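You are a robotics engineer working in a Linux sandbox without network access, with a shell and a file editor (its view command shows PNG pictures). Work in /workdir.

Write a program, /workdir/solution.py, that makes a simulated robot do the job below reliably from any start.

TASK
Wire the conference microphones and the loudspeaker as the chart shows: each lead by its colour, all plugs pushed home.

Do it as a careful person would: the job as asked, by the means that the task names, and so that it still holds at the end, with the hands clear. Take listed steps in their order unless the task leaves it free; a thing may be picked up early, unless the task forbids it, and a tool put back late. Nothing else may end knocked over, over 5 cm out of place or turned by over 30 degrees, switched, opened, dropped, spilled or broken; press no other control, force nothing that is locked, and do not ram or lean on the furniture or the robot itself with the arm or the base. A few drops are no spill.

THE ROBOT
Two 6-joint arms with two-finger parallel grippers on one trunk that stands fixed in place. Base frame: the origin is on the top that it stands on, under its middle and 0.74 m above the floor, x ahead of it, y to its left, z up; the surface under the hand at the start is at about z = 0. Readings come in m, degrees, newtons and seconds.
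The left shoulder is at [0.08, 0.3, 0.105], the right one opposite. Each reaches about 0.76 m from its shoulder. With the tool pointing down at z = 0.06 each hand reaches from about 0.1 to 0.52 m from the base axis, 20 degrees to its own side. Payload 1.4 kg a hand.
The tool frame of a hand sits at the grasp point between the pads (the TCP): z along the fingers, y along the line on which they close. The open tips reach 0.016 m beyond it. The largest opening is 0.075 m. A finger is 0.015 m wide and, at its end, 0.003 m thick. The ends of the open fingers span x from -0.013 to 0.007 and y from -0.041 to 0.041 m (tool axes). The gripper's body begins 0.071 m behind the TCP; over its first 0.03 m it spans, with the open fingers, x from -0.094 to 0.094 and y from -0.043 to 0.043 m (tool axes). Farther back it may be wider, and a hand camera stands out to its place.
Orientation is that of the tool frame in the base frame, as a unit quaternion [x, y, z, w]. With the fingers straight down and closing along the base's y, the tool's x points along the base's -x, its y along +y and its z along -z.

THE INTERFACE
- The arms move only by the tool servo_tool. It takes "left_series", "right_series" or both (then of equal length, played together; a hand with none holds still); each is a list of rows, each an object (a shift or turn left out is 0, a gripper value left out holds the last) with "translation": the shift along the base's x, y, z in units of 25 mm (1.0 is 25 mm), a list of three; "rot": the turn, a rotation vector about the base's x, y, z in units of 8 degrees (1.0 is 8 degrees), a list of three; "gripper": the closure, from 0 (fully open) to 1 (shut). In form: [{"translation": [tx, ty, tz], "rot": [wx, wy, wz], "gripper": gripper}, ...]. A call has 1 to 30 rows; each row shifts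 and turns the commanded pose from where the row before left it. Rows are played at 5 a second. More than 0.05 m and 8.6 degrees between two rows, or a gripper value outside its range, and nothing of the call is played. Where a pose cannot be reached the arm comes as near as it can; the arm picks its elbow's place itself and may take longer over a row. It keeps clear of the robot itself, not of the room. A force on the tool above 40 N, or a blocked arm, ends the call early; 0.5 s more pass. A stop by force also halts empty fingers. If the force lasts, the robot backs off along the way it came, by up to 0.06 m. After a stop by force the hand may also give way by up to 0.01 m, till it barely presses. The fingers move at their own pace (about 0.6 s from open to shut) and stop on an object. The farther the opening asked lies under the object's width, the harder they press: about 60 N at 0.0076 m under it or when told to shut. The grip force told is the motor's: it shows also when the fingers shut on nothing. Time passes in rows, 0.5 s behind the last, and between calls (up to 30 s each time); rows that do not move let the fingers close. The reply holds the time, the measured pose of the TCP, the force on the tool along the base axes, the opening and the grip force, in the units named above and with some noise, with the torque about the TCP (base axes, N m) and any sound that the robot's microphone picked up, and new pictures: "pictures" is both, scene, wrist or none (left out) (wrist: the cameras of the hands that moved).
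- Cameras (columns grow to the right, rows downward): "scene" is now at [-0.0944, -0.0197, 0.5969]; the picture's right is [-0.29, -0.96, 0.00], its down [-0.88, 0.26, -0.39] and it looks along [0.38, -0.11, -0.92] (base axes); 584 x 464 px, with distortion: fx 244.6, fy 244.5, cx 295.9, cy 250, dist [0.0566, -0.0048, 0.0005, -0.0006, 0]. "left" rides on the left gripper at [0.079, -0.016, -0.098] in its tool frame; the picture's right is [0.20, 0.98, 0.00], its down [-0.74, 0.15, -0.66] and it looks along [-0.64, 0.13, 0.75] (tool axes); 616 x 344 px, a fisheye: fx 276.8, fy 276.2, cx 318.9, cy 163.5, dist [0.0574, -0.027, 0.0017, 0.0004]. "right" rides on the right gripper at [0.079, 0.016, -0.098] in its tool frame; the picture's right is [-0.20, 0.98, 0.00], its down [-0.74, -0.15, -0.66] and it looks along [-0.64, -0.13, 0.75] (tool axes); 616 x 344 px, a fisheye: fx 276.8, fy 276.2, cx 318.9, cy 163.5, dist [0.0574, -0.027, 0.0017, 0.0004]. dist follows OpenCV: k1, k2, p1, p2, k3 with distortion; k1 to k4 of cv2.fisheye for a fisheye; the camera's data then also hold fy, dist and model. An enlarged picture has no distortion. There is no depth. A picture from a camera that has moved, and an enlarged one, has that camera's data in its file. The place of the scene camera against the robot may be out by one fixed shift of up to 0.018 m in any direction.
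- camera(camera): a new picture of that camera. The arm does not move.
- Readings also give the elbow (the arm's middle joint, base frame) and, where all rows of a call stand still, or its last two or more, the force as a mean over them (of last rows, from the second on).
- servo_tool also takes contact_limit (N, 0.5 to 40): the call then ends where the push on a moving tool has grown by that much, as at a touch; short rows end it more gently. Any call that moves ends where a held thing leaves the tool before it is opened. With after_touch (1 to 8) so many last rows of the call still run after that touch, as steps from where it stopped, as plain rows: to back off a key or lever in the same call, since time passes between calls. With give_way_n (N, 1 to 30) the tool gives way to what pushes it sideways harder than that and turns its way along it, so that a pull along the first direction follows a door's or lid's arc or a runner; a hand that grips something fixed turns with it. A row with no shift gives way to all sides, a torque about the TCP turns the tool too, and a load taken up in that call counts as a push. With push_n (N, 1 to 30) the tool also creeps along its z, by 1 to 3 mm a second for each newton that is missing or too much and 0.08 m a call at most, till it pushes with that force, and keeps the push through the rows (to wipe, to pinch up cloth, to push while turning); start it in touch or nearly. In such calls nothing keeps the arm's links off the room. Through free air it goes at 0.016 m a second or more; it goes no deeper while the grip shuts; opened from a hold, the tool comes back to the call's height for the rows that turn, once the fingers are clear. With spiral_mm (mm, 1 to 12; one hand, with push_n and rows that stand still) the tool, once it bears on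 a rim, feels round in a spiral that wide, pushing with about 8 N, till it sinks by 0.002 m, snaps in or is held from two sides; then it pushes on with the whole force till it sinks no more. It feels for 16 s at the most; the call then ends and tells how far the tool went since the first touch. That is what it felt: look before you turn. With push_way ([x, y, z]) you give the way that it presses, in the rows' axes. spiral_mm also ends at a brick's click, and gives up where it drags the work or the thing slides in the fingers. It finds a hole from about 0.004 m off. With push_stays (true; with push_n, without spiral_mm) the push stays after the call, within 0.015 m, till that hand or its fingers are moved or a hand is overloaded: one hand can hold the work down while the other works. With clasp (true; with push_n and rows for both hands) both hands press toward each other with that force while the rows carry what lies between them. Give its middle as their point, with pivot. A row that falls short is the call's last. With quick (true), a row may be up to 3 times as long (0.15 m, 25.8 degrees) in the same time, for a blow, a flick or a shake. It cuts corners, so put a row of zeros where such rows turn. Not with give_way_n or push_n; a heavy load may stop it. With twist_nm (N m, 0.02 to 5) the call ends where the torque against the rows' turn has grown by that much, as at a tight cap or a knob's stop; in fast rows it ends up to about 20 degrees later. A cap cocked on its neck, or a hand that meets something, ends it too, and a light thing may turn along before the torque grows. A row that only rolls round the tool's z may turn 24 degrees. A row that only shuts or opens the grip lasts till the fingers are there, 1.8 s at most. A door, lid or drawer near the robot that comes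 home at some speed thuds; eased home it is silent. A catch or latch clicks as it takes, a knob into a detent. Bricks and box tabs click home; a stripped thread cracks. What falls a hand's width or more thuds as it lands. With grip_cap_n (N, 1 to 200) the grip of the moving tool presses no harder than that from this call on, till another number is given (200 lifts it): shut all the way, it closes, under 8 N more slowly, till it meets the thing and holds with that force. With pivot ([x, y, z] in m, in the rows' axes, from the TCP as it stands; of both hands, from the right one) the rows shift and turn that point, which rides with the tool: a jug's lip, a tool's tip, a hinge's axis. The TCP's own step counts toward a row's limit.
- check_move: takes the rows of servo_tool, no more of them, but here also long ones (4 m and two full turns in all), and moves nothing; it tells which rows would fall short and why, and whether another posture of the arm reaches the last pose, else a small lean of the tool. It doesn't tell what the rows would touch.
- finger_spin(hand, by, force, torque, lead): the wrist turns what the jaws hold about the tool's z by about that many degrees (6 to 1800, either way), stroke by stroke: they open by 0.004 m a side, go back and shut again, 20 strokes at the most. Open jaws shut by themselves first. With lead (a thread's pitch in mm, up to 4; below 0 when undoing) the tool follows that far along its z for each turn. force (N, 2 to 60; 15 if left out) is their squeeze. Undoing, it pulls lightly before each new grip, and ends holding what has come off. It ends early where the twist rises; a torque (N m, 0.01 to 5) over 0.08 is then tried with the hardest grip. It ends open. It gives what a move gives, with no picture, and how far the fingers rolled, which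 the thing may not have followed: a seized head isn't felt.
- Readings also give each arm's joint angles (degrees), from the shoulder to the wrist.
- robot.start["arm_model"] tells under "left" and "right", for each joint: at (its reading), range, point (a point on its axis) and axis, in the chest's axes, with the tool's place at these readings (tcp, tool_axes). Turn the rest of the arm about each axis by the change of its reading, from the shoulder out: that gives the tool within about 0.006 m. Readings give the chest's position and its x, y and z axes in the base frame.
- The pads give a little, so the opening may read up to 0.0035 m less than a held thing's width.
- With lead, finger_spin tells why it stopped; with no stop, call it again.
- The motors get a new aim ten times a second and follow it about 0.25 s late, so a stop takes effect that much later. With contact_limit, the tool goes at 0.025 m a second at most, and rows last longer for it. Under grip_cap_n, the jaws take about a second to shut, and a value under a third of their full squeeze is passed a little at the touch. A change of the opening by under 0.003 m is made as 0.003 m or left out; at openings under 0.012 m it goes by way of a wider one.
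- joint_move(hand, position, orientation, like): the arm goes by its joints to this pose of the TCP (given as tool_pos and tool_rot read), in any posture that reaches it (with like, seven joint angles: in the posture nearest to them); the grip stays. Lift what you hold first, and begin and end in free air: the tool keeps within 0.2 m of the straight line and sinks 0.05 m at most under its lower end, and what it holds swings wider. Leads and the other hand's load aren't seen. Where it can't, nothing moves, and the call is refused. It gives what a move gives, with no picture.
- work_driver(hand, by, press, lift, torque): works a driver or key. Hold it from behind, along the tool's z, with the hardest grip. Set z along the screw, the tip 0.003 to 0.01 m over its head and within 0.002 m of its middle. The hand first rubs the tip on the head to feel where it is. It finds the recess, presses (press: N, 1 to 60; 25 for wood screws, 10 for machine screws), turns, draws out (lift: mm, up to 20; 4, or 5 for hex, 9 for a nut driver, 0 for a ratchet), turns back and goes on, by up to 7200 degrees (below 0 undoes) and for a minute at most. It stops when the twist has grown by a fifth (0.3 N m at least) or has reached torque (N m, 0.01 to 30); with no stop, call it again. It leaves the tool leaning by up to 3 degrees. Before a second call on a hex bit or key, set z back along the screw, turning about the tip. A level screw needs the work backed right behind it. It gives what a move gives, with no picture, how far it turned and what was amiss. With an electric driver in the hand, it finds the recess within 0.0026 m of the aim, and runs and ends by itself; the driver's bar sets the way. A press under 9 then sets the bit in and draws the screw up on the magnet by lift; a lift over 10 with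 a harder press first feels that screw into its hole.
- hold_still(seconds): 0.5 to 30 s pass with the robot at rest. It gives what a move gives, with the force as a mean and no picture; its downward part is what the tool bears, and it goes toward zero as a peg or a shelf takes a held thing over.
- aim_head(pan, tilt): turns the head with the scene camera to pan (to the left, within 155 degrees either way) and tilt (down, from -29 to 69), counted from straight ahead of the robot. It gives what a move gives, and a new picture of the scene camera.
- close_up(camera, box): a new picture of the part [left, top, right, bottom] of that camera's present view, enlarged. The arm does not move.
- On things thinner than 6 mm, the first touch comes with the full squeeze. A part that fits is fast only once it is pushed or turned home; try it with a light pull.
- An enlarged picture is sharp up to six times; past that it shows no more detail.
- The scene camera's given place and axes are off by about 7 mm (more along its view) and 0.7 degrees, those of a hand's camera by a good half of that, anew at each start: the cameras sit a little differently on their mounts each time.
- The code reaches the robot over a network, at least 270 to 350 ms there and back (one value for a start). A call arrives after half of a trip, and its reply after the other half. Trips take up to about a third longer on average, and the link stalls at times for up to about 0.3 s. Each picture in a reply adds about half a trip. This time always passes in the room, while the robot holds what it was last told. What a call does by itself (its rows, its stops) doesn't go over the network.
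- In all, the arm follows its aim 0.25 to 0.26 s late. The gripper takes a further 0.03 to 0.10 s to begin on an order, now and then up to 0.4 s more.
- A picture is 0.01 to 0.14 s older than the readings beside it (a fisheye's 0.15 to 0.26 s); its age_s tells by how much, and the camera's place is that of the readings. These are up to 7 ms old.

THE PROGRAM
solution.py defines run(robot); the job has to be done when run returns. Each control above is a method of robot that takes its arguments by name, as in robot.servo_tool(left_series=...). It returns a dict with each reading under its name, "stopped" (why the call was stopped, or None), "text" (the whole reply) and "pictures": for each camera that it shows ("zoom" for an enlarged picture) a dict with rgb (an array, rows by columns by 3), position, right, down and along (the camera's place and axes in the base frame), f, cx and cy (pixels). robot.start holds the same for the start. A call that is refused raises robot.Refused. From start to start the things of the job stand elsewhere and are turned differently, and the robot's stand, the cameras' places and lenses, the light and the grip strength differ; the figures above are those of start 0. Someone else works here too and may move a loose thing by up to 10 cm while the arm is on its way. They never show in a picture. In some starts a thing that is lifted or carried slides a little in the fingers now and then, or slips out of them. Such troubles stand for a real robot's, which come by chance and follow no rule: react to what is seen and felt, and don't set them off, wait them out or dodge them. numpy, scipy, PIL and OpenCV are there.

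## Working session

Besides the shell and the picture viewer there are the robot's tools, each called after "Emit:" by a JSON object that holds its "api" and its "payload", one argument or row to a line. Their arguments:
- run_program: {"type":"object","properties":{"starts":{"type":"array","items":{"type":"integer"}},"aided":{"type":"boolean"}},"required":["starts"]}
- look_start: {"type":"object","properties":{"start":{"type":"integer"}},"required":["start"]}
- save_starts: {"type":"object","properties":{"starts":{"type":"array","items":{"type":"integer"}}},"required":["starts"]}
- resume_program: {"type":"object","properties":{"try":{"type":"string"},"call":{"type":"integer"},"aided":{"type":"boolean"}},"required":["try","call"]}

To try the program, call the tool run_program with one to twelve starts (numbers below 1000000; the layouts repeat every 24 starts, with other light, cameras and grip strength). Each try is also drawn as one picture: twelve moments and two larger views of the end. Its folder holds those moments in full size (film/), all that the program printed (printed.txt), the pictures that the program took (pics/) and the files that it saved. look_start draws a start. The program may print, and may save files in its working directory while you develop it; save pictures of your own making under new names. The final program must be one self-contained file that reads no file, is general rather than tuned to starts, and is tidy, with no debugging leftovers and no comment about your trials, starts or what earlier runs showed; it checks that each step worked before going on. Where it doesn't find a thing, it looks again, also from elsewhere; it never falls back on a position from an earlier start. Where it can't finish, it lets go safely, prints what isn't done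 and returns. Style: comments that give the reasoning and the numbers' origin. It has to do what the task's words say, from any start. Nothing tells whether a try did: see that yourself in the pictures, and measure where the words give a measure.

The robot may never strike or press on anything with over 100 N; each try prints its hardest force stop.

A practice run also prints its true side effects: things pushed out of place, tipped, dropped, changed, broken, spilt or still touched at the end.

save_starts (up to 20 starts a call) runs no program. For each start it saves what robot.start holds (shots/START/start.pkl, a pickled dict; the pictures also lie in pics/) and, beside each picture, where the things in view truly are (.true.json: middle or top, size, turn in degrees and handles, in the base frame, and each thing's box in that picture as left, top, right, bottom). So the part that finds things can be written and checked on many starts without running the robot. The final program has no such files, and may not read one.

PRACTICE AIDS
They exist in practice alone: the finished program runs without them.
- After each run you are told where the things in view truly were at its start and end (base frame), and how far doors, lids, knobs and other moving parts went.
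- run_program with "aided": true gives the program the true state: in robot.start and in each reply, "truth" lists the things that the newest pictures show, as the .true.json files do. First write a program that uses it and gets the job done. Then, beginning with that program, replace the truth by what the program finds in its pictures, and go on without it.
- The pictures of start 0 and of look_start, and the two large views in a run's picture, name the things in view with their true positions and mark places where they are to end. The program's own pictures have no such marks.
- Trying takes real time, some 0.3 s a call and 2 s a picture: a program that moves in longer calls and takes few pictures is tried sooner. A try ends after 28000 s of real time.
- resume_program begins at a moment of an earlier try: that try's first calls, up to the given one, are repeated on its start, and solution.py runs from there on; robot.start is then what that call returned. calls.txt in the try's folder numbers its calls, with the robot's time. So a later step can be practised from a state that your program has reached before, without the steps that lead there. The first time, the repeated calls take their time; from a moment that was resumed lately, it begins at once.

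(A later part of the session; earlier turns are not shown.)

```bash
cd /workdir && cat src/70_plan.py
```

```text
# ------------------------------------------------------------------------------------------------
# Choosing grips and places.  Many choices are drawn up, each gets a cost, and the cheapest is taken.
# ------------------------------------------------------------------------------------------------

# From where a hand first looks, in its tool frame: the arms may be 0.03 m off, and against each
# other 0.045 m.  The shift to the camera's side keeps the goal near the middle of the picture.
STAND_OFF = shift(0.02, 0, -0.062)
LOOK_OPENING, NEAR_OPENING = 0.06, 0.034
BETWEEN_ARMS = np.array([0.25, 0.0])  # where both hands reach best
LEASH = 0.22  # a cable is 0.325 m long; 0.03 m at each end runs straight on, the rest is slack
TAIL = np.array([PLUG_TAIL - 0.03, 0, 0])  # where that straight end stops
# The way of a hand that lays a lead out: how far behind the place where the far plug is to end,
# and how high.  That plug hangs 0.3 m below the hand; it is set down, and then drawn straight.
LAY_OUT = np.array([(-0.12, 0.37), (-0.08, 0.28), (0.05, 0.2), (0.17, 0.1), (0.29, 0.06)])
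DETOUR = 14  # the cost of laying a plug down and picking it up again; an easy step costs 0 to 2
LINE_OF_SIGHT = np.array([-0.57, 0, 0.82])  # from a hand's camera to its fingertips
# A plug that is home, in its socket's frame: nose down, its y toward the front.
SEATED = shift(z=PLUG_FACE) @ turn(Y, 90 * DEG) @ turn(X, -90 * DEG)
# Plans stay this far inside the joints' ranges, to leave room for steering by sight.  A straight
# elbow and a wrist swayed by a right angle steer badly, so they get more.
SPARE_LOW, SPARE_HIGH = np.array([[6, 6, 22, 7, 14, 8], [6, 6, 6, 7, 14, 8]]) * DEG


def grasp(lean, along, depth):
    """The tool's pose in a plug's frame, the jaws closing along the plug's y.

    At a `lean` of 0 the fingers come straight down on the lying plug, the camera over its cable;
    at 90 degrees they come from behind, at -90 from the front.  The point `along` the plug's axis
    lies `depth` behind the middle of the fingertips.
    """
    return shift(x=along) @ turn(Y, np.pi - lean) @ shift(z=depth - FINGERTIP[0, Z])


def plugging_grasp(pitch):
    """By the wide faces, so that the hand leans toward the front by `pitch` when the plug is in."""
    return turn(X, 90 * DEG) @ grasp(90 * DEG + pitch, 0, 6 * MM)


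def nose_grasp(plug, lean):
    """By the nose, as deep as leaves the fingers' edges a little room before the plug's body."""
    grasps = grasp(lean, 0, 3 * MM * np.abs(np.cos(lean)))
    edges = place(grasps, np.array([(5, 0, 16), (-5, 0, 16), (-13, 0, 8)]) * MM)
    room = 7 * MM if plug.is_round else 4.5 * MM
    return shift(x=PLUG_FACE + room - edges[..., X].min(-1)) @ grasps


def improve(rough_costs, fine_costs, middle, spread):
    """The lowest cost and its row of numbers, sought at random and then round the best ones.

    `fine_costs` take long to work out, and are only added where the rough ones leave a chance.
    """
    samples, costs = np.zeros((0, len(middle))), np.zeros(0)
    for share in np.geomspace(0.6, 0.1, 7):
        if len(samples):
            new = RANDOM.normal(RANDOM.choice(samples, 600), share * spread)
        else:
            new = RANDOM.normal(middle, spread, (15000, len(middle)))
        rough = rough_costs(new)
        best = np.argsort(rough)[:min(np.isfinite(rough).sum(), 200 if len(samples) else 600)]
        if len(best):
            samples = np.vstack([samples, new[best]])
            costs = np.r_[costs, rough[best] + fine_costs(new[best])]
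            best = np.argsort(costs)[:min(np.isfinite(costs).sum(), 12)]
            samples, costs = samples[best], costs[best]
    return (costs[0], samples[0]) if len(samples) else (np.inf, middle)


def posture_cost(hand, tools):
    q = joints_for(hand, tools)
    spare = np.minimum(q - JOINT_LOW - SPARE_LOW, JOINT_HIGH - SPARE_HIGH - q).min(-1)
    return np.where(spare > 0, 1 - ramp(spare, 0, 12 * DEG), np.inf)


def swollen(balls, points):
    """Balls that allow for a hand whose place at some point is known, but its turn only to 3°."""
    centres, radii = balls
    return centres, radii + 3 * DEG * length(centres - points[..., None, :])


def stand_cost(bench, hand, tools, opening, by_sight=False):
    """How awkward tool poses are; infinite where out of reach or too near to something.

    A hand that is steered `by_sight` of what stands on the table may come much nearer to it.  If
    need be, a fingertip may slide down a casing's side.
    """
    costs = posture_cost(hand, tools)
    fine = np.isfinite(costs)
    balls = arm_balls(hand, joints_for(hand, tools[fine]), opening)
    if by_sight:
        balls = swollen(balls, place(tools[fine], [0, 0, FINGERTIP[0, Z]]))
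    room = np.minimum(bench.clearance(balls, table=not by_sight) - (0 if by_sight else 0.015),
                      foot_clearance(hand, tools[fine]) - 0.01)
    room[(balls[0][..., Z] < balls[1] - 2 * MM).any(-1)] = -1
    costs[fine] += np.interp(room / MM, [-3, 3, 20], [8, 1.5, 0], left=np.inf)
    return costs


def approach_cost(bench, hand, tools, opening, by_sight=False):
    """The cost of standing at tool poses and of coming to them along the fingers."""
    return (stand_cost(bench, hand, tools, opening, by_sight)
            + stand_cost(bench, hand, tools @ STAND_OFF, LOOK_OPENING, by_sight))


def clutter_distance(points, clutter):
    return cKDTree(clutter[:, :2]).query(points[..., :2])[0]


# -- picking up ----------------------------------------------------------------------------------

@dataclass
class Pick:
    cost: float
    hand: str
    part: str
    pose: np.ndarray  # of the plug
    grasp: np.ndarray
    opening: float


def plan_pick(bench, hand, plug, pose, onward, whim=0.0):
    """The best way for a hand to pick up a plug; `onward` gives the cost of going on with each part.

    On the body, leans round 20 degrees leave the nose free for the other hand; those round 165 are
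    the same with the hand turned about.  On the nose, leans round -25 and 210 leave the body free.
    `whim` adds chance, so that a way that has failed is not tried for ever.
    """
    ends = place(pose, [(PLUG_TAIL, 0, 0), (plug.tip, 0, 0)])
    clutter = bench.clutter[line_distance(bench.clutter, *ends) > 0.015]
    picks = []
    for part, opening in (("body", 34), ("body", 25), ("nose", 30), ("boot", 20)):
        if part not in onward:
            continue
        leans = ([*range(-40, 1, 8), *range(198, 231, 6)] if part == "nose"
                 else [*range(-30, 61, 10), *range(150, 211, 10)])
        quarter, tilt, lean = choices(range(4), range(-24, 25, 12), leans)
        if part == "nose":
            grasps = nose_grasp(plug, lean * DEG)
            costs = np.minimum(np.abs(lean + 25), np.abs(lean - 210)) / 10
        else:
            grasps = grasp(lean * DEG, (-1 if part == "body" else -20) * MM, 3.5 * MM)
            costs = np.minimum(np.abs(lean - 20), np.abs(lean - 165) + 30) / 20
        grasps = turn(X, (90 * quarter + tilt) * DEG) @ grasps
        jaws = place(pose @ grasps, grid(0, np.linspace(-1, 1, 7) * opening / 2, 16) * MM)
        costs += (approach_cost(bench, hand, pose @ grasps, opening * MM, True) + onward[part]
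                  + 4 * ramp(clutter_distance(jaws, clutter).min(1), 8 * MM, 2 * MM)
                  + np.abs(tilt) / 10 + (opening < 30) + whim * RANDOM.random(len(lean)))
        picks.append(Pick(costs.min(), hand, part, pose, grasps[costs.argmin()], opening * MM))
    return cheapest(picks)


def cheapest(options):
    return min(options, key=lambda option: option.cost)


# -- plugging in ---------------------------------------------------------------------------------

def plugging_costs(bench, hand, plug, key, grasps):
    """The ways round that a plug may sit in a socket, and their costs (rows) for some grasps."""
    seats = SEATED @ turn(X, plug.alike * DEG)
    local = seats[:, None] @ grasps
    aside = np.abs(np.arctan2(local[..., Y, Z], local[..., X, Z])).ravel()
    tools = bench.socket(key) @ local.reshape(-1, 4, 4)
    above = shift(z=plug.tip - PLUG_FACE + 0.01) @ tools
    costs = (approach_cost(bench, hand, above, 2 * PLUG_RADIUS, True)
             + stand_cost(bench, hand, tools, 2 * PLUG_RADIUS, True)
             + np.where(aside < 55 * DEG, aside / (20 * DEG), np.inf))  # it steers by the label
    return seats, costs.reshape(len(seats), -1)


def plan_seat(bench, hand, plug, key, held):
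    """The pose in a socket's frame in which a hand can put the plug that it holds."""
    seats, costs = plugging_costs(bench, hand, plug, key, inverse(held))
    # With the plug further from the fingers' line, the camera would not see into the socket.
    if costs.min() == np.inf or not 0.3 < held[X, X] < 0.88 or held[Z, X] < 0:
        raise Setback(f"the {hand} hand cannot plug in with this grip")
    return seats[costs.argmin()]


def plan_plugging(bench, hand, plug, key):
    """The cost and the best grasp for plugging into a socket.

    The more the hand leans, the further it is from the goosenecks and the loudspeaker's tower, but
    the flatter is its camera's view of the socket.  A grasp may come out 3 degrees steeper.
    """
    pitches = np.arange(30, 55, 3)
    grasps = plugging_grasp(pitches * DEG)
    costs = plugging_costs(bench, hand, plug, key, grasps)[1].min(0) + (pitches - 30) / 10
    costs = (costs[1:] + costs[:-1]) / 2
    return costs.min(), grasps[1 + costs.argmin()]


def plan_waiting(bench, helper, held, key, work):
    """The tool pose in which the helper holds a lead's other plug while the worker is at `work`.

    That is well within the cable's reach, its tail toward the socket, and over the bare table.
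    """
    worker, tail = OTHER[helper], place(bench.socket(key) @ SEATED, TAIL)
    back = shift(*0.05 * UP - 0.06 * bench.row[:3, X]) @ work
    crowded = bench.beside(*(arm_balls(worker, joints_for(worker, tool), NEAR_OPENING)
                             for tool in (work, back)))

    def tools_for(samples):
        x, y, z, yaw, pitch, roll = samples.T
        yaw = yaw + np.arctan2(y - ARM_BASE[helper][Y], x - ARM_BASE[helper][X])
        return shift(x, y, z) @ turn(Z, yaw) @ turn(Y, np.pi - pitch) @ turn(Z, roll)

    def rough_costs(samples):
        tools = tools_for(samples)
        poses = tools @ held
        way = place(poses, TAIL) - tail
        return (posture_cost(helper, tools) + np.abs(poses[:, Z, 3] - 0.09) / 0.04
                + np.interp(length(way), [0.12, 0.15, 0.2], [0, 1, 8], right=np.inf)
                - 1.5 * (poses[:, :3, X] * way).sum(1) / length(way)
                + 3 * ramp(way @ bench.row[:3, X], -0.08, -0.03)
                + 3 * ramp(line_clearance(work, tail, tail + way), 0.03, 0))

    cost, best = improve(rough_costs, lambda s: stand_cost(crowded, helper, tools_for(s), 0.01),
                         np.r_[tail[:2] - 0.1 * bench.row[:2, X], 0.12, 0, 45 * DEG, 0],
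                         np.r_[0.12, 0.15, 0.04, 25 * DEG, 25 * DEG, 60 * DEG])
    if cost == np.inf:
        raise Setback(f"the {helper} hand has no place to wait")
    return tools_for(best)


# -- passing from hand to hand -------------------------------------------------------------------

def hands_clear(grasp_a, grasps_b):
    """Whether two hands on one plug keep clear of each other, either of them open."""
    def bulk(grasps, opening):
        centres, radii = hand_balls(opening)
        return swollen((place(grasps, centres), radii), np.zeros(3))

    return np.all([ball_clearance(bulk(grasp_a, a), bulk(grasps_b, b)) > -1 * MM
                   for a, b in ((0.016, NEAR_OPENING), (NEAR_OPENING, 0.008))], 0)


@dataclass
class Meeting:
    cost: float
    pose: np.ndarray = None  # of the plug
    grasps: dict = None  # by hand


def plan_meeting(bench, plug, worker, hold, vice, anchor, near):
    """Where the worker, with the grasp `hold`, and the helper, with `vice`, can share a plug.

    The plug stays about level with the worker above it: the cable then hangs down out of the way.
    Staying low and `near` where the lead lies disturbs it least.  If the cable is fast at an
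    `anchor`, its length is a hard limit, and the worker's camera must not get behind it.  The
    cameras should look down, as the table is a plainer background than the room.
    """
    helper = OTHER[worker]
    vices = turn(X, plug.alike * DEG) @ vice
    vices = vices[hands_clear(hold, vices)]
    if not len(vices):
        return Meeting(np.inf)
    wrist_up = np.arctan2(-hold[Y, Z], -hold[Z, Z])

    def meetings(samples):
        side, x, y, z, yaw, dip, roll = samples.T
        # Halfway between straight across and straight at the helper's base suits both arms.
        yaw = yaw + np.arctan2(ARM_BASE[helper][Y] - y, (ARM_BASE[helper][X] - x) / 2)
        poses = shift(x, y, z) @ turn(Z, yaw) @ turn(Y, dip) @ turn(X, wrist_up + roll)
        return poses, {helper: vices[np.int_(side % 1 * len(vices))], worker: hold}

    def rough_costs(samples):
        poses, grasps = meetings(samples)
        costs = length(samples[:, 5:]) / (30 * DEG) + np.abs(poses[:, Z, 3] - 0.12) / 0.04
        for hand, each in grasps.items():
            tools = poses @ each
            costs += posture_cost(hand, tools) + ramp(tools[:, Z, :3] @ LINE_OF_SIGHT, -0.1, 0.5)
        if anchor is None:
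            return costs + np.maximum(length(place(poses, TAIL) - near) - 0.14, 0) / 0.05
        cable = line_clearance(poses @ hold, poses[:, :3, 3], anchor)
        stretch = length(place(poses, TAIL) - anchor)
        return (costs + 5 * ramp(cable, 0.05, 0)
                + np.interp(stretch, [0.05, 0.13, LEASH - 0.02, LEASH], [2, 0, 1, 3], right=np.inf))

    def fine_costs(samples):
        poses, grasps = meetings(samples)
        return sum(approach_cost(bench, hand, poses @ each, NEAR_OPENING)
                   for hand, each in grasps.items())

    middle = BETWEEN_ARMS if anchor is None else (BETWEEN_ARMS + anchor[:2]) / 2
    cost, best = improve(rough_costs, fine_costs, np.r_[0, middle, 0.16, 0, 0, 0],
                         np.r_[0.5, 0.07, 0.09, 0.04, 35 * DEG, 22 * DEG, 35 * DEG])
    return Meeting(cost, *meetings(best))


def plan_regrip(bench, plug, worker, hold, final, anchor, near):
    """The meeting at which the helper takes a plug, so that it can give it back in a `final` grasp.

    The helper best comes in line with the nose and takes it by its narrow sides.
    """
    best = Meeting(np.inf)
    for slant, quarter in itertools.product((0, 35, -35, 60), [0] if plug.is_round else [0, 1]):
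        cost = abs(slant) / 20 + quarter
        if cost + 4 < best.cost:  # else it could not be much better
            vice = turn(X, quarter * 90 * DEG) @ nose_grasp(plug, (slant - 90) * DEG)
            first, second = (plan_meeting(bench, plug, worker, each, vice, anchor, near)
                             for each in (hold, final))
            best = cheapest([best, replace(first, cost=cost + first.cost + second.cost)])
    return best


# -- laying down ---------------------------------------------------------------------------------

def lying_cost(bench, hand, poses, grasps):
    """How badly plugs lie for being picked up with one of some grasps.

    A plug never lands just as it is meant to, so it needs room round it and may be turned.
    """
    ends = place(poses, [TAIL, -TAIL])
    costs = 4 * ramp(bench.clearance((ends, np.zeros(2)), table=False), 0.06, 0.01)
    for spring in (-25, 0, 25):
        costs += np.min([np.minimum(stand_cost(bench, hand, poses @ turn(Z, spring * DEG) @ each,
                                               NEAR_OPENING, True), 4) for each in grasps], 0)
    return costs


def plan_lay_down(bench, hand, plug, held, near, anchor):
    """The tool pose that lays a held plug down near a point, so that it is easy to take again."""
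    corners = np.vstack([place(held, plug.corners), *fingers(FINGER_CORNERS, NEAR_OPENING)])
    again = [grasp(20 * DEG, 0, 0), turn(X, np.pi) @ grasp(165 * DEG, 0, 0)]

    def tools_for(samples):
        x, y, yaw, lean = samples.T
        tools = shift(x, y) @ turn(Z, yaw) @ turn(Y, np.pi - lean)
        return shift(z=3 * MM - place(tools, corners)[..., Z].min(-1)) @ tools

    def rough_costs(samples):
        tools = tools_for(samples)
        poses = tools @ held
        costs = (length((poses[:, :3, 3] - near)[:, :2]) / 0.04 + 5 * np.abs(poses[:, Z, X])
                 + 4 * ramp(clutter_distance(poses[:, :3, 3], bench.clutter), 0.05, 0.01)
                 + posture_cost(hand, tools) + 9 * ramp(np.abs(samples[:, 3]), 28 * DEG, 40 * DEG))
        if anchor is not None:  # the further from it, the less the cable lifts the plug's tail
            costs += np.interp(length(place(poses, TAIL) - anchor), [0.1, LEASH - 0.03, LEASH],
                               [4, 0, 3], right=np.inf)
        return costs

    def fine_costs(samples):
        tools = tools_for(samples)
        poses = tools @ held
        lying = shift(*poses[:, :2, 3].T, PLUG_RADIUS) @ turn(Z, heading(poses))
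        return (approach_cost(bench, hand, shift(z=0.03) @ tools, NEAR_OPENING)
                + lying_cost(bench, hand, lying, again))

    cost, best = improve(rough_costs, fine_costs, np.r_[near[:2], 0, 0],
                         np.r_[0.07, 0.07, 2, 25 * DEG])
    if cost == np.inf:
        raise Setback("there is no place to lay the plug down")
    return tools_for(best)


def plan_lay_out(bench, worker, plug, near):
    """The tool poses by which the worker lays a lead out, and the spot where its far plug ends.

    That is a clear spot, and the plug's nose points toward the helper.  The hand starts out pitched
    forward, as it has to be at that height, and ends fingers down with its camera leading.
    """
    helper = OTHER[worker]
    grasps = [turn(X, np.pi) @ nose_grasp(plug, 210 * DEG)]
    behind, heights = LAY_OUT.T[..., None]

    def landings(samples):
        x, y, yaw = np.transpose(samples)
        return shift(x, y, PLUG_RADIUS) @ turn(Z, yaw)

    def ways(samples):
        poses = landings(samples)
        x, y, _ = np.moveaxis((poses @ shift(x=-behind))[..., :3, 3], -1, 0)
        yaw = np.arctan2(y - ARM_BASE[worker][Y], x - ARM_BASE[worker][X])
        roll = np.clip(wrap(yaw[-1] - heading(poses)), -98 * DEG, 98 * DEG)
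        return (shift(x, y, heights) @ turn(Z, yaw)
                @ turn(Y, np.pi - 60 * DEG * ramp(heights, 0.06, 0.34)) @ turn(Z, roll))

    def rough_costs(samples):
        track = place(landings(samples), grid([0, -0.03, 0.03, 0.06], 0, 0))
        return (posture_cost(worker, ways(samples)).mean(0) + length(track[:, 0] - near) / 0.1
                + 6 * ramp(clutter_distance(track, bench.clutter), 0.07, 0.01).mean(1))

    def fine_costs(samples):
        cable = place(landings(samples), grid([0, -0.08, -0.16, -0.24], 0, 0))
        return (sum(stand_cost(bench, worker, tools, 2 * PLUG_RADIUS) for tools in ways(samples))
                + 6 * ramp(bench.clearance((cable, np.zeros(4)), table=False), 0.12, 0.02)
                + lying_cost(bench, helper, landings(samples), grasps))

    cost, best = improve(rough_costs, fine_costs,
                         np.r_[BETWEEN_ARMS, np.sign(ARM_BASE[helper][Y]) * 90 * DEG],
                         np.r_[0.06, 0.12, 30 * DEG])
    if cost == np.inf:
        raise Setback("there is no place to lay the lead out")
    return ways([best])[:, 0], landings(best)[:3, 3]
```

```bash
cd /workdir && cat src/60_bench.py src/80_sight.py src/50_units.py
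```

```text
# ------------------------------------------------------------------------------------------------
# What stands on the table, and ways for the arms between it
# ------------------------------------------------------------------------------------------------

# In a unit's frame: a microphone's gooseneck with its head, as balls, and the loudspeaker's tower.
GOOSENECK = np.array([(77, 0, z, 7) for z in range(5, 120, 16)]
                     + [(72, 0, 135, 7), (66, 0, 152, 7), (56, 0, 178, 16)]) * MM
TOWER = np.array([(32, -52, 0), (92, 52, 110)]) * MM
MAST = np.array([(-0.15, -0.04, 0), (0.01, 0.04, 0.7)])  # carries the head; in the base frame


def box(pose, corners):
    """The middle and the half sizes of a box between two corners."""
    low, high = np.asarray(corners)
    return pose @ shift(*(low + high) / 2), (high - low) / 2


class Bench:
    """The things that the arms have to keep clear of."""

    def __init__(self):
        self.units = make_units()
        self.head_fix = np.eye(4)  # the head camera's error, as far as it is known
        self.row = None  # a frame on the table under the middle of the units, x toward the chart
        self.plugged = {}  # (unit, socket) -> colour
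        self.clutter = np.zeros((0, 3))  # points on the leads that lie about
        self.arms = []  # the balls of arms that stand in the way

    def beside(self, *arms):
        bench = copy(self)
        bench.arms = list(arms)
        return bench

    def socket(self, key):
        return self.units[key[0]].socket(key[1])

    def mark_row(self):
        spots = np.array([unit.pose[:3, 3] for unit in self.units.values()])
        along = np.linalg.svd(spots - spots.mean(0))[2][0]
        along *= np.sign(along @ sum(unit.pose[:3, Y] for unit in self.units.values()))
        self.row = shift(*spots.mean(0)[:2]) @ turn(Z, np.arctan2(-along[X], along[Y]))

    def correct(self, error):
        """Shift all that the head camera has shown, and will show."""
        self.head_fix = shift(*error) @ self.head_fix
        for unit in self.units.values():
            unit.pose = shift(*error) @ unit.pose

    def casings(self):
        return [box(unit.pose, [(UNIT_FRONT, -unit.width / 2, -UNIT_HEIGHT),
                                (UNIT_BACK, unit.width / 2, 0)]) for unit in self.units.values()]

    def boxes(self):
        chart = box(self.row @ CHART_FOOT, [(0, -0.24, 0), (0.1, 0.25, 0.32)])
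        wall = box(self.row, [(0.30, -2, 0), (1, 2, 2)])
        return self.casings() + [box(self.units["SPEAKER"].pose, TOWER), chart, wall,
                                 box(np.eye(4), MAST)]

    def balls(self):
        """The goosenecks, and the plugs that are in, with the upright part of their cables."""
        stub = np.array([(0, 0, z, 11) for z in (12, 30, 48)]) * MM
        groups = [(unit.pose, GOOSENECK) for unit in self.units.values() if "OUT" in unit.sockets]
        groups += [(self.socket(key), stub) for key in self.plugged]
        return (np.vstack([place(pose, balls[:, :3]) for pose, balls in groups]),
                np.concatenate([balls[:, 3] for _, balls in groups]))

    def clearance(self, balls, table=True):
        """The narrowest gap between an arm's balls and the table with all that stands on it."""
        centres, radii = balls
        gaps = table * [centres[..., Z]] + [box_distance(centres, *each) for each in self.boxes()]
        return np.min([(np.min(gaps, 0) - radii).min(-1), ball_clearance(balls, self.balls())]
                      + [ball_clearance(balls, arm) - 0.02 for arm in self.arms], 0)


def rest_joints(hand, yaw=0.0, out=0.22, height=0.33, pitch=50 * DEG):
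    """An arm folded up over its base: above all on the table, and out of the head camera's way."""
    return joints_for(hand, shift(*ARM_BASE[hand][:2]) @ turn(Z, yaw) @ shift(out, 0, height)
                      @ turn(Y, np.pi - pitch))


def plan_route(hand, start, goal, room, pace):
    """A path of joint angles along which `room` (joint angles -> metres to spare) stays ample.

    It is the shortest way through some random postures between the two ends and the folded arm;
    a leg is only checked once a shortest way would use it.
    """
    ends = np.array([start, goal])
    end_points, end_room = tool_pose(hand, ends)[:, :3, 3], room(ends)
    for wanted, count in ((0.03, 120), (0.02, 200), (0.008, 300)):
        def free(q):  # near an end that has little room, less will have to do
            away = length(tool_pose(hand, q)[:, None, :3, 3] - end_points)
            return room(q) > np.minimum((end_room - 4 * MM + 0.1 * away).min(1), wanted)

        mix = RANDOM.dirichlet([0.6, 0.6, 0.35], count)
        nodes = mix @ [start, goal, rest_joints(hand)]
        nodes[:, 0] = mix[:, :2] @ ends[:, 0] / mix[:, :2].sum(1)
        nodes += RANDOM.normal(size=nodes.shape) * RANDOM.uniform(0, 20 * DEG, (count, 1))
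        nodes = np.vstack([ends, nodes[free(nodes) & (joint_room(nodes) > 2 * DEG)]])
        weighted = nodes * [0.4, 0.4, 0.35, 0.25, 0.2, 0.08]  # each joint's lever, in metres
        legs = length(weighted[:, None] - weighted) + 0.01
        for _ in range(count):
            before = dijkstra(legs, indices=1, return_predecessors=True)[1]
            if before[0] < 0:
                break
            path, node = [], 0
            while node != 1:
                a, b = nodes[node], nodes[before[node]]
                if not free(joint_line(hand, a, b, 0.012, 3 * DEG)).all():
                    legs[node, before[node]] = legs[before[node], node] = 0
                    break
                path.append(joint_line(hand, a, b, pace))
                node = before[node]
            else:
                return np.vstack(path)
    raise Setback(f"there is no free way for the {hand} arm")
# ------------------------------------------------------------------------------------------------
# What the head camera finds on the table
# ------------------------------------------------------------------------------------------------

TILE = 0.22  # the radius of a view with about a pixel to the millimetre
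TILES = grid((0.46, 0.22, 0.7), (0, -0.28, 0.28, -0.56, 0.56), 0.02).reshape(-1, 3)


class Lookout:
    def __init__(self, rig, bench):
        self.rig, self.bench = rig, bench
        self.pan = None
        self.duds = []  # the places where a hand has gone for a plug in vain

    def view(self, middle, radius):
        """Turns the head only for what lies far to a side, where the lens is least true."""
        pan = 30 * round(np.arctan2(middle[Y], middle[X] + 0.3) / (75 * DEG))
        if pan != self.pan:
            self.rig.call("aim_head", pan=pan, tilt=50)
            self.pan = pan
        return head_view(self.rig, middle, radius, self.bench.head_fix)

    def find_units(self):
        """Search the table for all units.  Their known height shows the camera's error in that."""
        units, sightings = self.bench.units, []
        for middle in TILES:
            view = self.view(middle, TILE)
            sightings += sight_units(view, middle, 0.3, units.values())
            fits = best_sightings(sightings)
            if sum(fit.support > 0.75 for fit in fits.values()) == len(units):
                break
        if len(fits) < len(units):
            raise Setback(f"not in sight: {', '.join(set(units) - set(fits))}")
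        height = np.median([fit.pose[Z, 3] for fit in fits.values()])
        for name, fit in fits.items():
            units[name].pose = at_level(view, fit.pose, height)
        self.bench.correct(UP * (UNIT_HEIGHT - height))
        self.bench.mark_row()

    def read_chart(self):
        row = self.bench.row
        units = sorted(self.bench.units.values(), key=lambda unit: -unit.pose[:3, 3] @ row[:3, Y])
        guess = row @ CHART_FOOT @ shift(z=0.2)
        return Chart(units).read(self.view(guess[:3, 3], TILE), guess)

    def review(self, unit):
        """Follow a unit that has been moved, and strike off plugs that are no longer in it."""
        bench = self.bench
        plugs = {key: Plug(colour) for key, colour in bench.plugged.items() if key[0] == unit.name}
        middle = unit.pose[:3, 3]
        view = self.view(middle, TILE)
        fit = locate(view, unit, unit.pose @ turn(Z, np.array([0, -6, 6]) * DEG),
                     (30, 30, 5, 0.01, 0.01, 8), 0.02,
                     [place(bench.socket(key) @ SEATED, plug.body) for key, plug in plugs.items()])
        if fit.support < 0.65:
            sightings = sight_units(view, middle, TILE, bench.units.values())
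            fit = clearly_better(fit, best_sightings(sightings).get(unit.name, fit))
        if fit.support < 0.5:  # something hides it; the hand's camera will have to find it
            return
        unit.pose = at_level(view, fit.pose, UNIT_HEIGHT)
        for key, plug in plugs.items():
            seated = bench.socket(key) @ SEATED
            if fit_outline(view, plug, seated, (2, 2, 2, 1, 1, 1), 3 * MM).support < 0.3:
                del bench.plugged[key]

    def loose_plugs(self, plug, near, count, further=7):
        """The poses of up to `count` plugs that lie `near` a point, or in some `further` views."""
        fits = []
        for middle in [near, *TILES[np.argsort(length(TILES - near))[:further]]]:
            view = self.view(middle, TILE)
            if middle is near:
                self.note_clutter(view, middle)
            for pixel in plug_spots(view, plug.colour, view.scale(middle)):
                fits += [fit_loose_plug(view, plug, pixel, level)
                         for level in self.levels(view, pixel)]
            found = []
            for fit in sorted(fits, key=lambda fit: -self.trust(fit)):
                pixel = view.pixels(fit.pose[:3, 3])
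                if fit.support > 0.58 and all(length(view.pixels(other.pose[:3, 3]) - pixel)
                                              > 0.012 * view.scale(middle) for other in found):
                    found.append(fit)
            if sum(self.trust(fit) > 0.72 for fit in found) >= count:
                break
        return [fit.pose for fit in found[:count] if self.trust(fit) > self.trust(found[0]) - 0.2]

    def trust(self, fit):
        return fit.support - 0.06 * sum(length(fit.pose[:3, 3] - dud) < 0.015 for dud in self.duds)

    def levels(self, view, pixel):
        """What a loose plug that is seen at a pixel may rest on: the table, or a unit's top."""
        bench = self.bench
        not_loose = ([(bench.socket(key) @ SEATED, 0.015) for key in bench.plugged]
                     + [(self.rig.tool(hand), 0.06) for hand in HANDS])
        for level in (0, UNIT_HEIGHT):
            spot = view.at_height(pixel, level + PLUG_RADIUS)
            sight = np.linspace(spot, (spot + view.eye) / 2, 100)
            borne = level == 0 or min(box_distance(spot, *each) for each in bench.casings()) < 0.012
            in_sight = min(box_distance(sight, *each).min() for each in bench.boxes()) > -7 * MM
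            if borne and in_sight and all(length(sight - pose[:3, 3]).min() > radius
                                          for pose, radius in not_loose):
                yield level

    def note_clutter(self, view, middle):
        """Note where leads lie before the units, so that the fingers can keep off them."""
        mask = np.any([lead_mask(view, colour, view.scale(middle)) for colour in COLOURS], 0)
        spots = view.at_height(2 * np.argwhere(mask[::2, ::2])[:, ::-1], PLUG_RADIUS)
        self.bench.clutter = spots[place(inverse(self.bench.row), spots)[:, X] < UNIT_FRONT - 0.02]


def at_level(view, pose, height):
    """A pose, slid along the line of sight to a height."""
    middle = pose[:3, 3]
    return shift(*view.at_height(view.pixels(middle), height) - middle) @ pose
# ------------------------------------------------------------------------------------------------
# The units.  A unit's frame sits on its top, in the middle of its row of sockets: x toward its
# back, y to the left.  The sizes were measured in enlarged pictures.
# ------------------------------------------------------------------------------------------------

UNIT_HEIGHT, UNIT_FRONT, UNIT_BACK = 42 * MM, -36.4 * MM, 93.6 * MM


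def rounded_loop(depth, width, rounding):
    """A level rectangle with round corners; sizes in mm, points in metres."""
    angles = np.add.outer(np.arange(4) * 90, np.linspace(0.01, 89.99, 5)).ravel() * DEG
    circle = np.column_stack([np.cos(angles), np.sin(angles), 0 * angles])
    return (np.sign(circle) * (np.array([depth, width, 0]) / 2 - rounding) + rounding * circle) * MM


PLATE = rounded_loop(26, 28, 3)  # the light grey plate round each socket
FLAT_HOLE, ROUND_HOLE = rounded_loop(12.5, 8.8, 0.1), rounded_loop(7.2, 7.2, 3.59)
LABEL = place(shift(UNIT_FRONT, 0, -21.1 * MM) @ turn(Y, 90 * DEG), rounded_loop(24, 92, 2.5))


@dataclass
class Unit:
    name: str
    width: float
    sockets: dict  # name -> (y, whether it is round), from left to right
    pose: np.ndarray = None

    def socket(self, name):
        return self.pose @ shift(y=self.sockets[name][0])

    def outline(self, view, pose):
        """The edges of what is light on the dark casing: the label, and the plates' two rims."""
        loops = [(LABEL, 1, 2 * MM)]
        for y, is_round in self.sockets.values():
            hole = ROUND_HOLE if is_round else FLAT_HOLE
            loops += [(PLATE + [0, y, 0], 1, 0.8 * MM), (hole + [0, y, 0], -1, 0.8 * MM)]
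        pieces = []
        for loop, outward, spacing in loops:
            points, normals = along_loop(view, pose, loop, spacing)
            pieces.append((points, outward * normals, np.full(len(points), True)))
        return tuple(np.concatenate(piece) for piece in zip(*pieces))

    @staticmethod
    def contrast(inside, outside):
        darker = ramp(np.log((inside.max(-1) + 3) / (outside.max(-1) + 3)), 0.05, 0.4)
        return darker * tint(outside, "white")


def make_units():
    in_and_out = {"IN": (34 * MM, False), "OUT": (-34 * MM, False)}
    units = [Unit("SPEAKER", 0.11, {"IN": (0.0, True)}),
             Unit("CONTROL", 0.17, {"SPEAKER": (56 * MM, True), "RECORD": (0.0, True),
                                    "MICS": (-56 * MM, False)})]
    units += [Unit(name, 0.12, in_and_out) for name in ("CHAIR", "GUEST", "CLERK")]
    return {unit.name: unit for unit in units}


def label_names(rgb, grey):
    """The units that a label's colour may stand for; `grey` is something grey in the same light.

    The limits are half of what the orange, the green and the purple label measure.
    """
    r, g, b = np.log((rgb + 3) / (grey + 3))
    greenness = g - (r + b) / 2
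    if r - b > 0.6:
        return ["CHAIR"]
    if abs(greenness) > 0.1:
        return ["GUEST" if greenness > 0 else "CLERK"]
    return ["SPEAKER", "CONTROL"]


def plate_likeness(view, frame, xs, ys):
    """For a millimetre grid on a level: how much lighter than hole and surround a plate would be."""
    pixels = view.pixels(place(frame, grid(xs, ys, 0)))
    light = np.log(cv2.GaussianBlur(sample(view.rgb, pixels).sum(-1), (0, 0), 0.8) + 9)

    def ring(radius):
        angles = np.linspace(0, 2 * np.pi, 16, endpoint=False)
        steps = np.rint(radius * np.column_stack([np.cos(angles), np.sin(angles)])).astype(int)
        return np.sort([np.roll(light, step, (0, 1)) for step in steps], 0)

    # The ranks allow for a cable across the plate and for the lettering in front of it.
    likeness = ring(10.5)[3:9].mean(0) - np.maximum(ring(2)[4:].mean(0), ring(21)[9])
    return likeness * view.shows(pixels, 10), light


def find_plates(view, middle, radius):
    """The poses of the free socket plates round a point, each up to quarter turns."""
    steps = np.arange(-radius, radius, MM)
    frame = shift(middle[X], middle[Y], UNIT_HEIGHT)
    likeness, light = plate_likeness(view, frame, steps, steps)
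    labels, count = ndimage.label(likeness > 0.3)
    yaws = np.arange(0, 90, 2) * DEG
    corners = place(turn(Z, yaws), grid([-12, -10, 10, 12], [-12, -10, 10, 12], 0).reshape(-1, 3))
    plates = []
    for spot in ndimage.center_of_mass(likeness, labels, range(1, count + 1)):
        lit = sample(light, (corners[..., :2] + spot)[..., ::-1]).mean(1)
        yaw = np.angle(np.sum(lit * np.exp(4j * yaws))) / 4
        plates.append(frame @ shift(*(np.array(spot) * MM - radius)) @ turn(Z, yaw))
    return plates


def colour_at(view, pose, points):
    return np.median(sample(view.rgb, view.pixels(place(pose, points.reshape(-1, 3)))), 0)


def sight_units(view, middle, radius, units):
    """(unit, fit) for whatever looks like a unit with a free socket near a point.

    Each plate is tried as each socket of each unit.  A try is right where the unit's other plates
    and its label are then found in their places.
    """
    label = grid(UNIT_FRONT, np.linspace(-41, 41, 21) * MM, np.array([-31, -30, -12, -11]) * MM)
    sightings = []
    for plate in find_plates(view, middle, radius):
        grey, dark = colour_at(view, plate, 0.7 * PLATE), colour_at(view, plate, 1.3 * PLATE)
        for unit, quarter in itertools.product(units, range(4)):
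            for y, _ in unit.sockets.values():
                pose = plate @ turn(Z, quarter * 90 * DEG) @ shift(y=-y)
                corners = grid([UNIT_FRONT, 0.02], [-unit.width / 2, unit.width / 2], [-0.03, 0])
                if (place(inverse(pose), view.eye)[X] > -0.15  # its front would be turned away
                        or not view.shows(view.pixels(place(pose, corners))).all()):
                    continue
                colour = colour_at(view, pose, label)
                if colour.max() > 1.1 * dark.max() and unit.name in label_names(colour, grey):
                    fit = fit_outline(view, unit, pose, (30, 30, 30, 0.01, 0.01, 8), 4 * MM)
                    if fit.support > 0.4:
                        sightings.append((unit, fit))
    return sightings


def best_sightings(sightings):
    """Name -> fit.  Of two that claim one spot, that which explains more plates is right."""
    chosen = {}
    for unit, fit in sorted(sightings, key=lambda s: -s[1].support ** 2 * len(s[0].sockets)):
        if unit.name not in chosen and all(gap(fit.pose, other.pose)[0] > 0.095
                                           for other in chosen.values()):
            chosen[unit.name] = fit
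    return chosen
```

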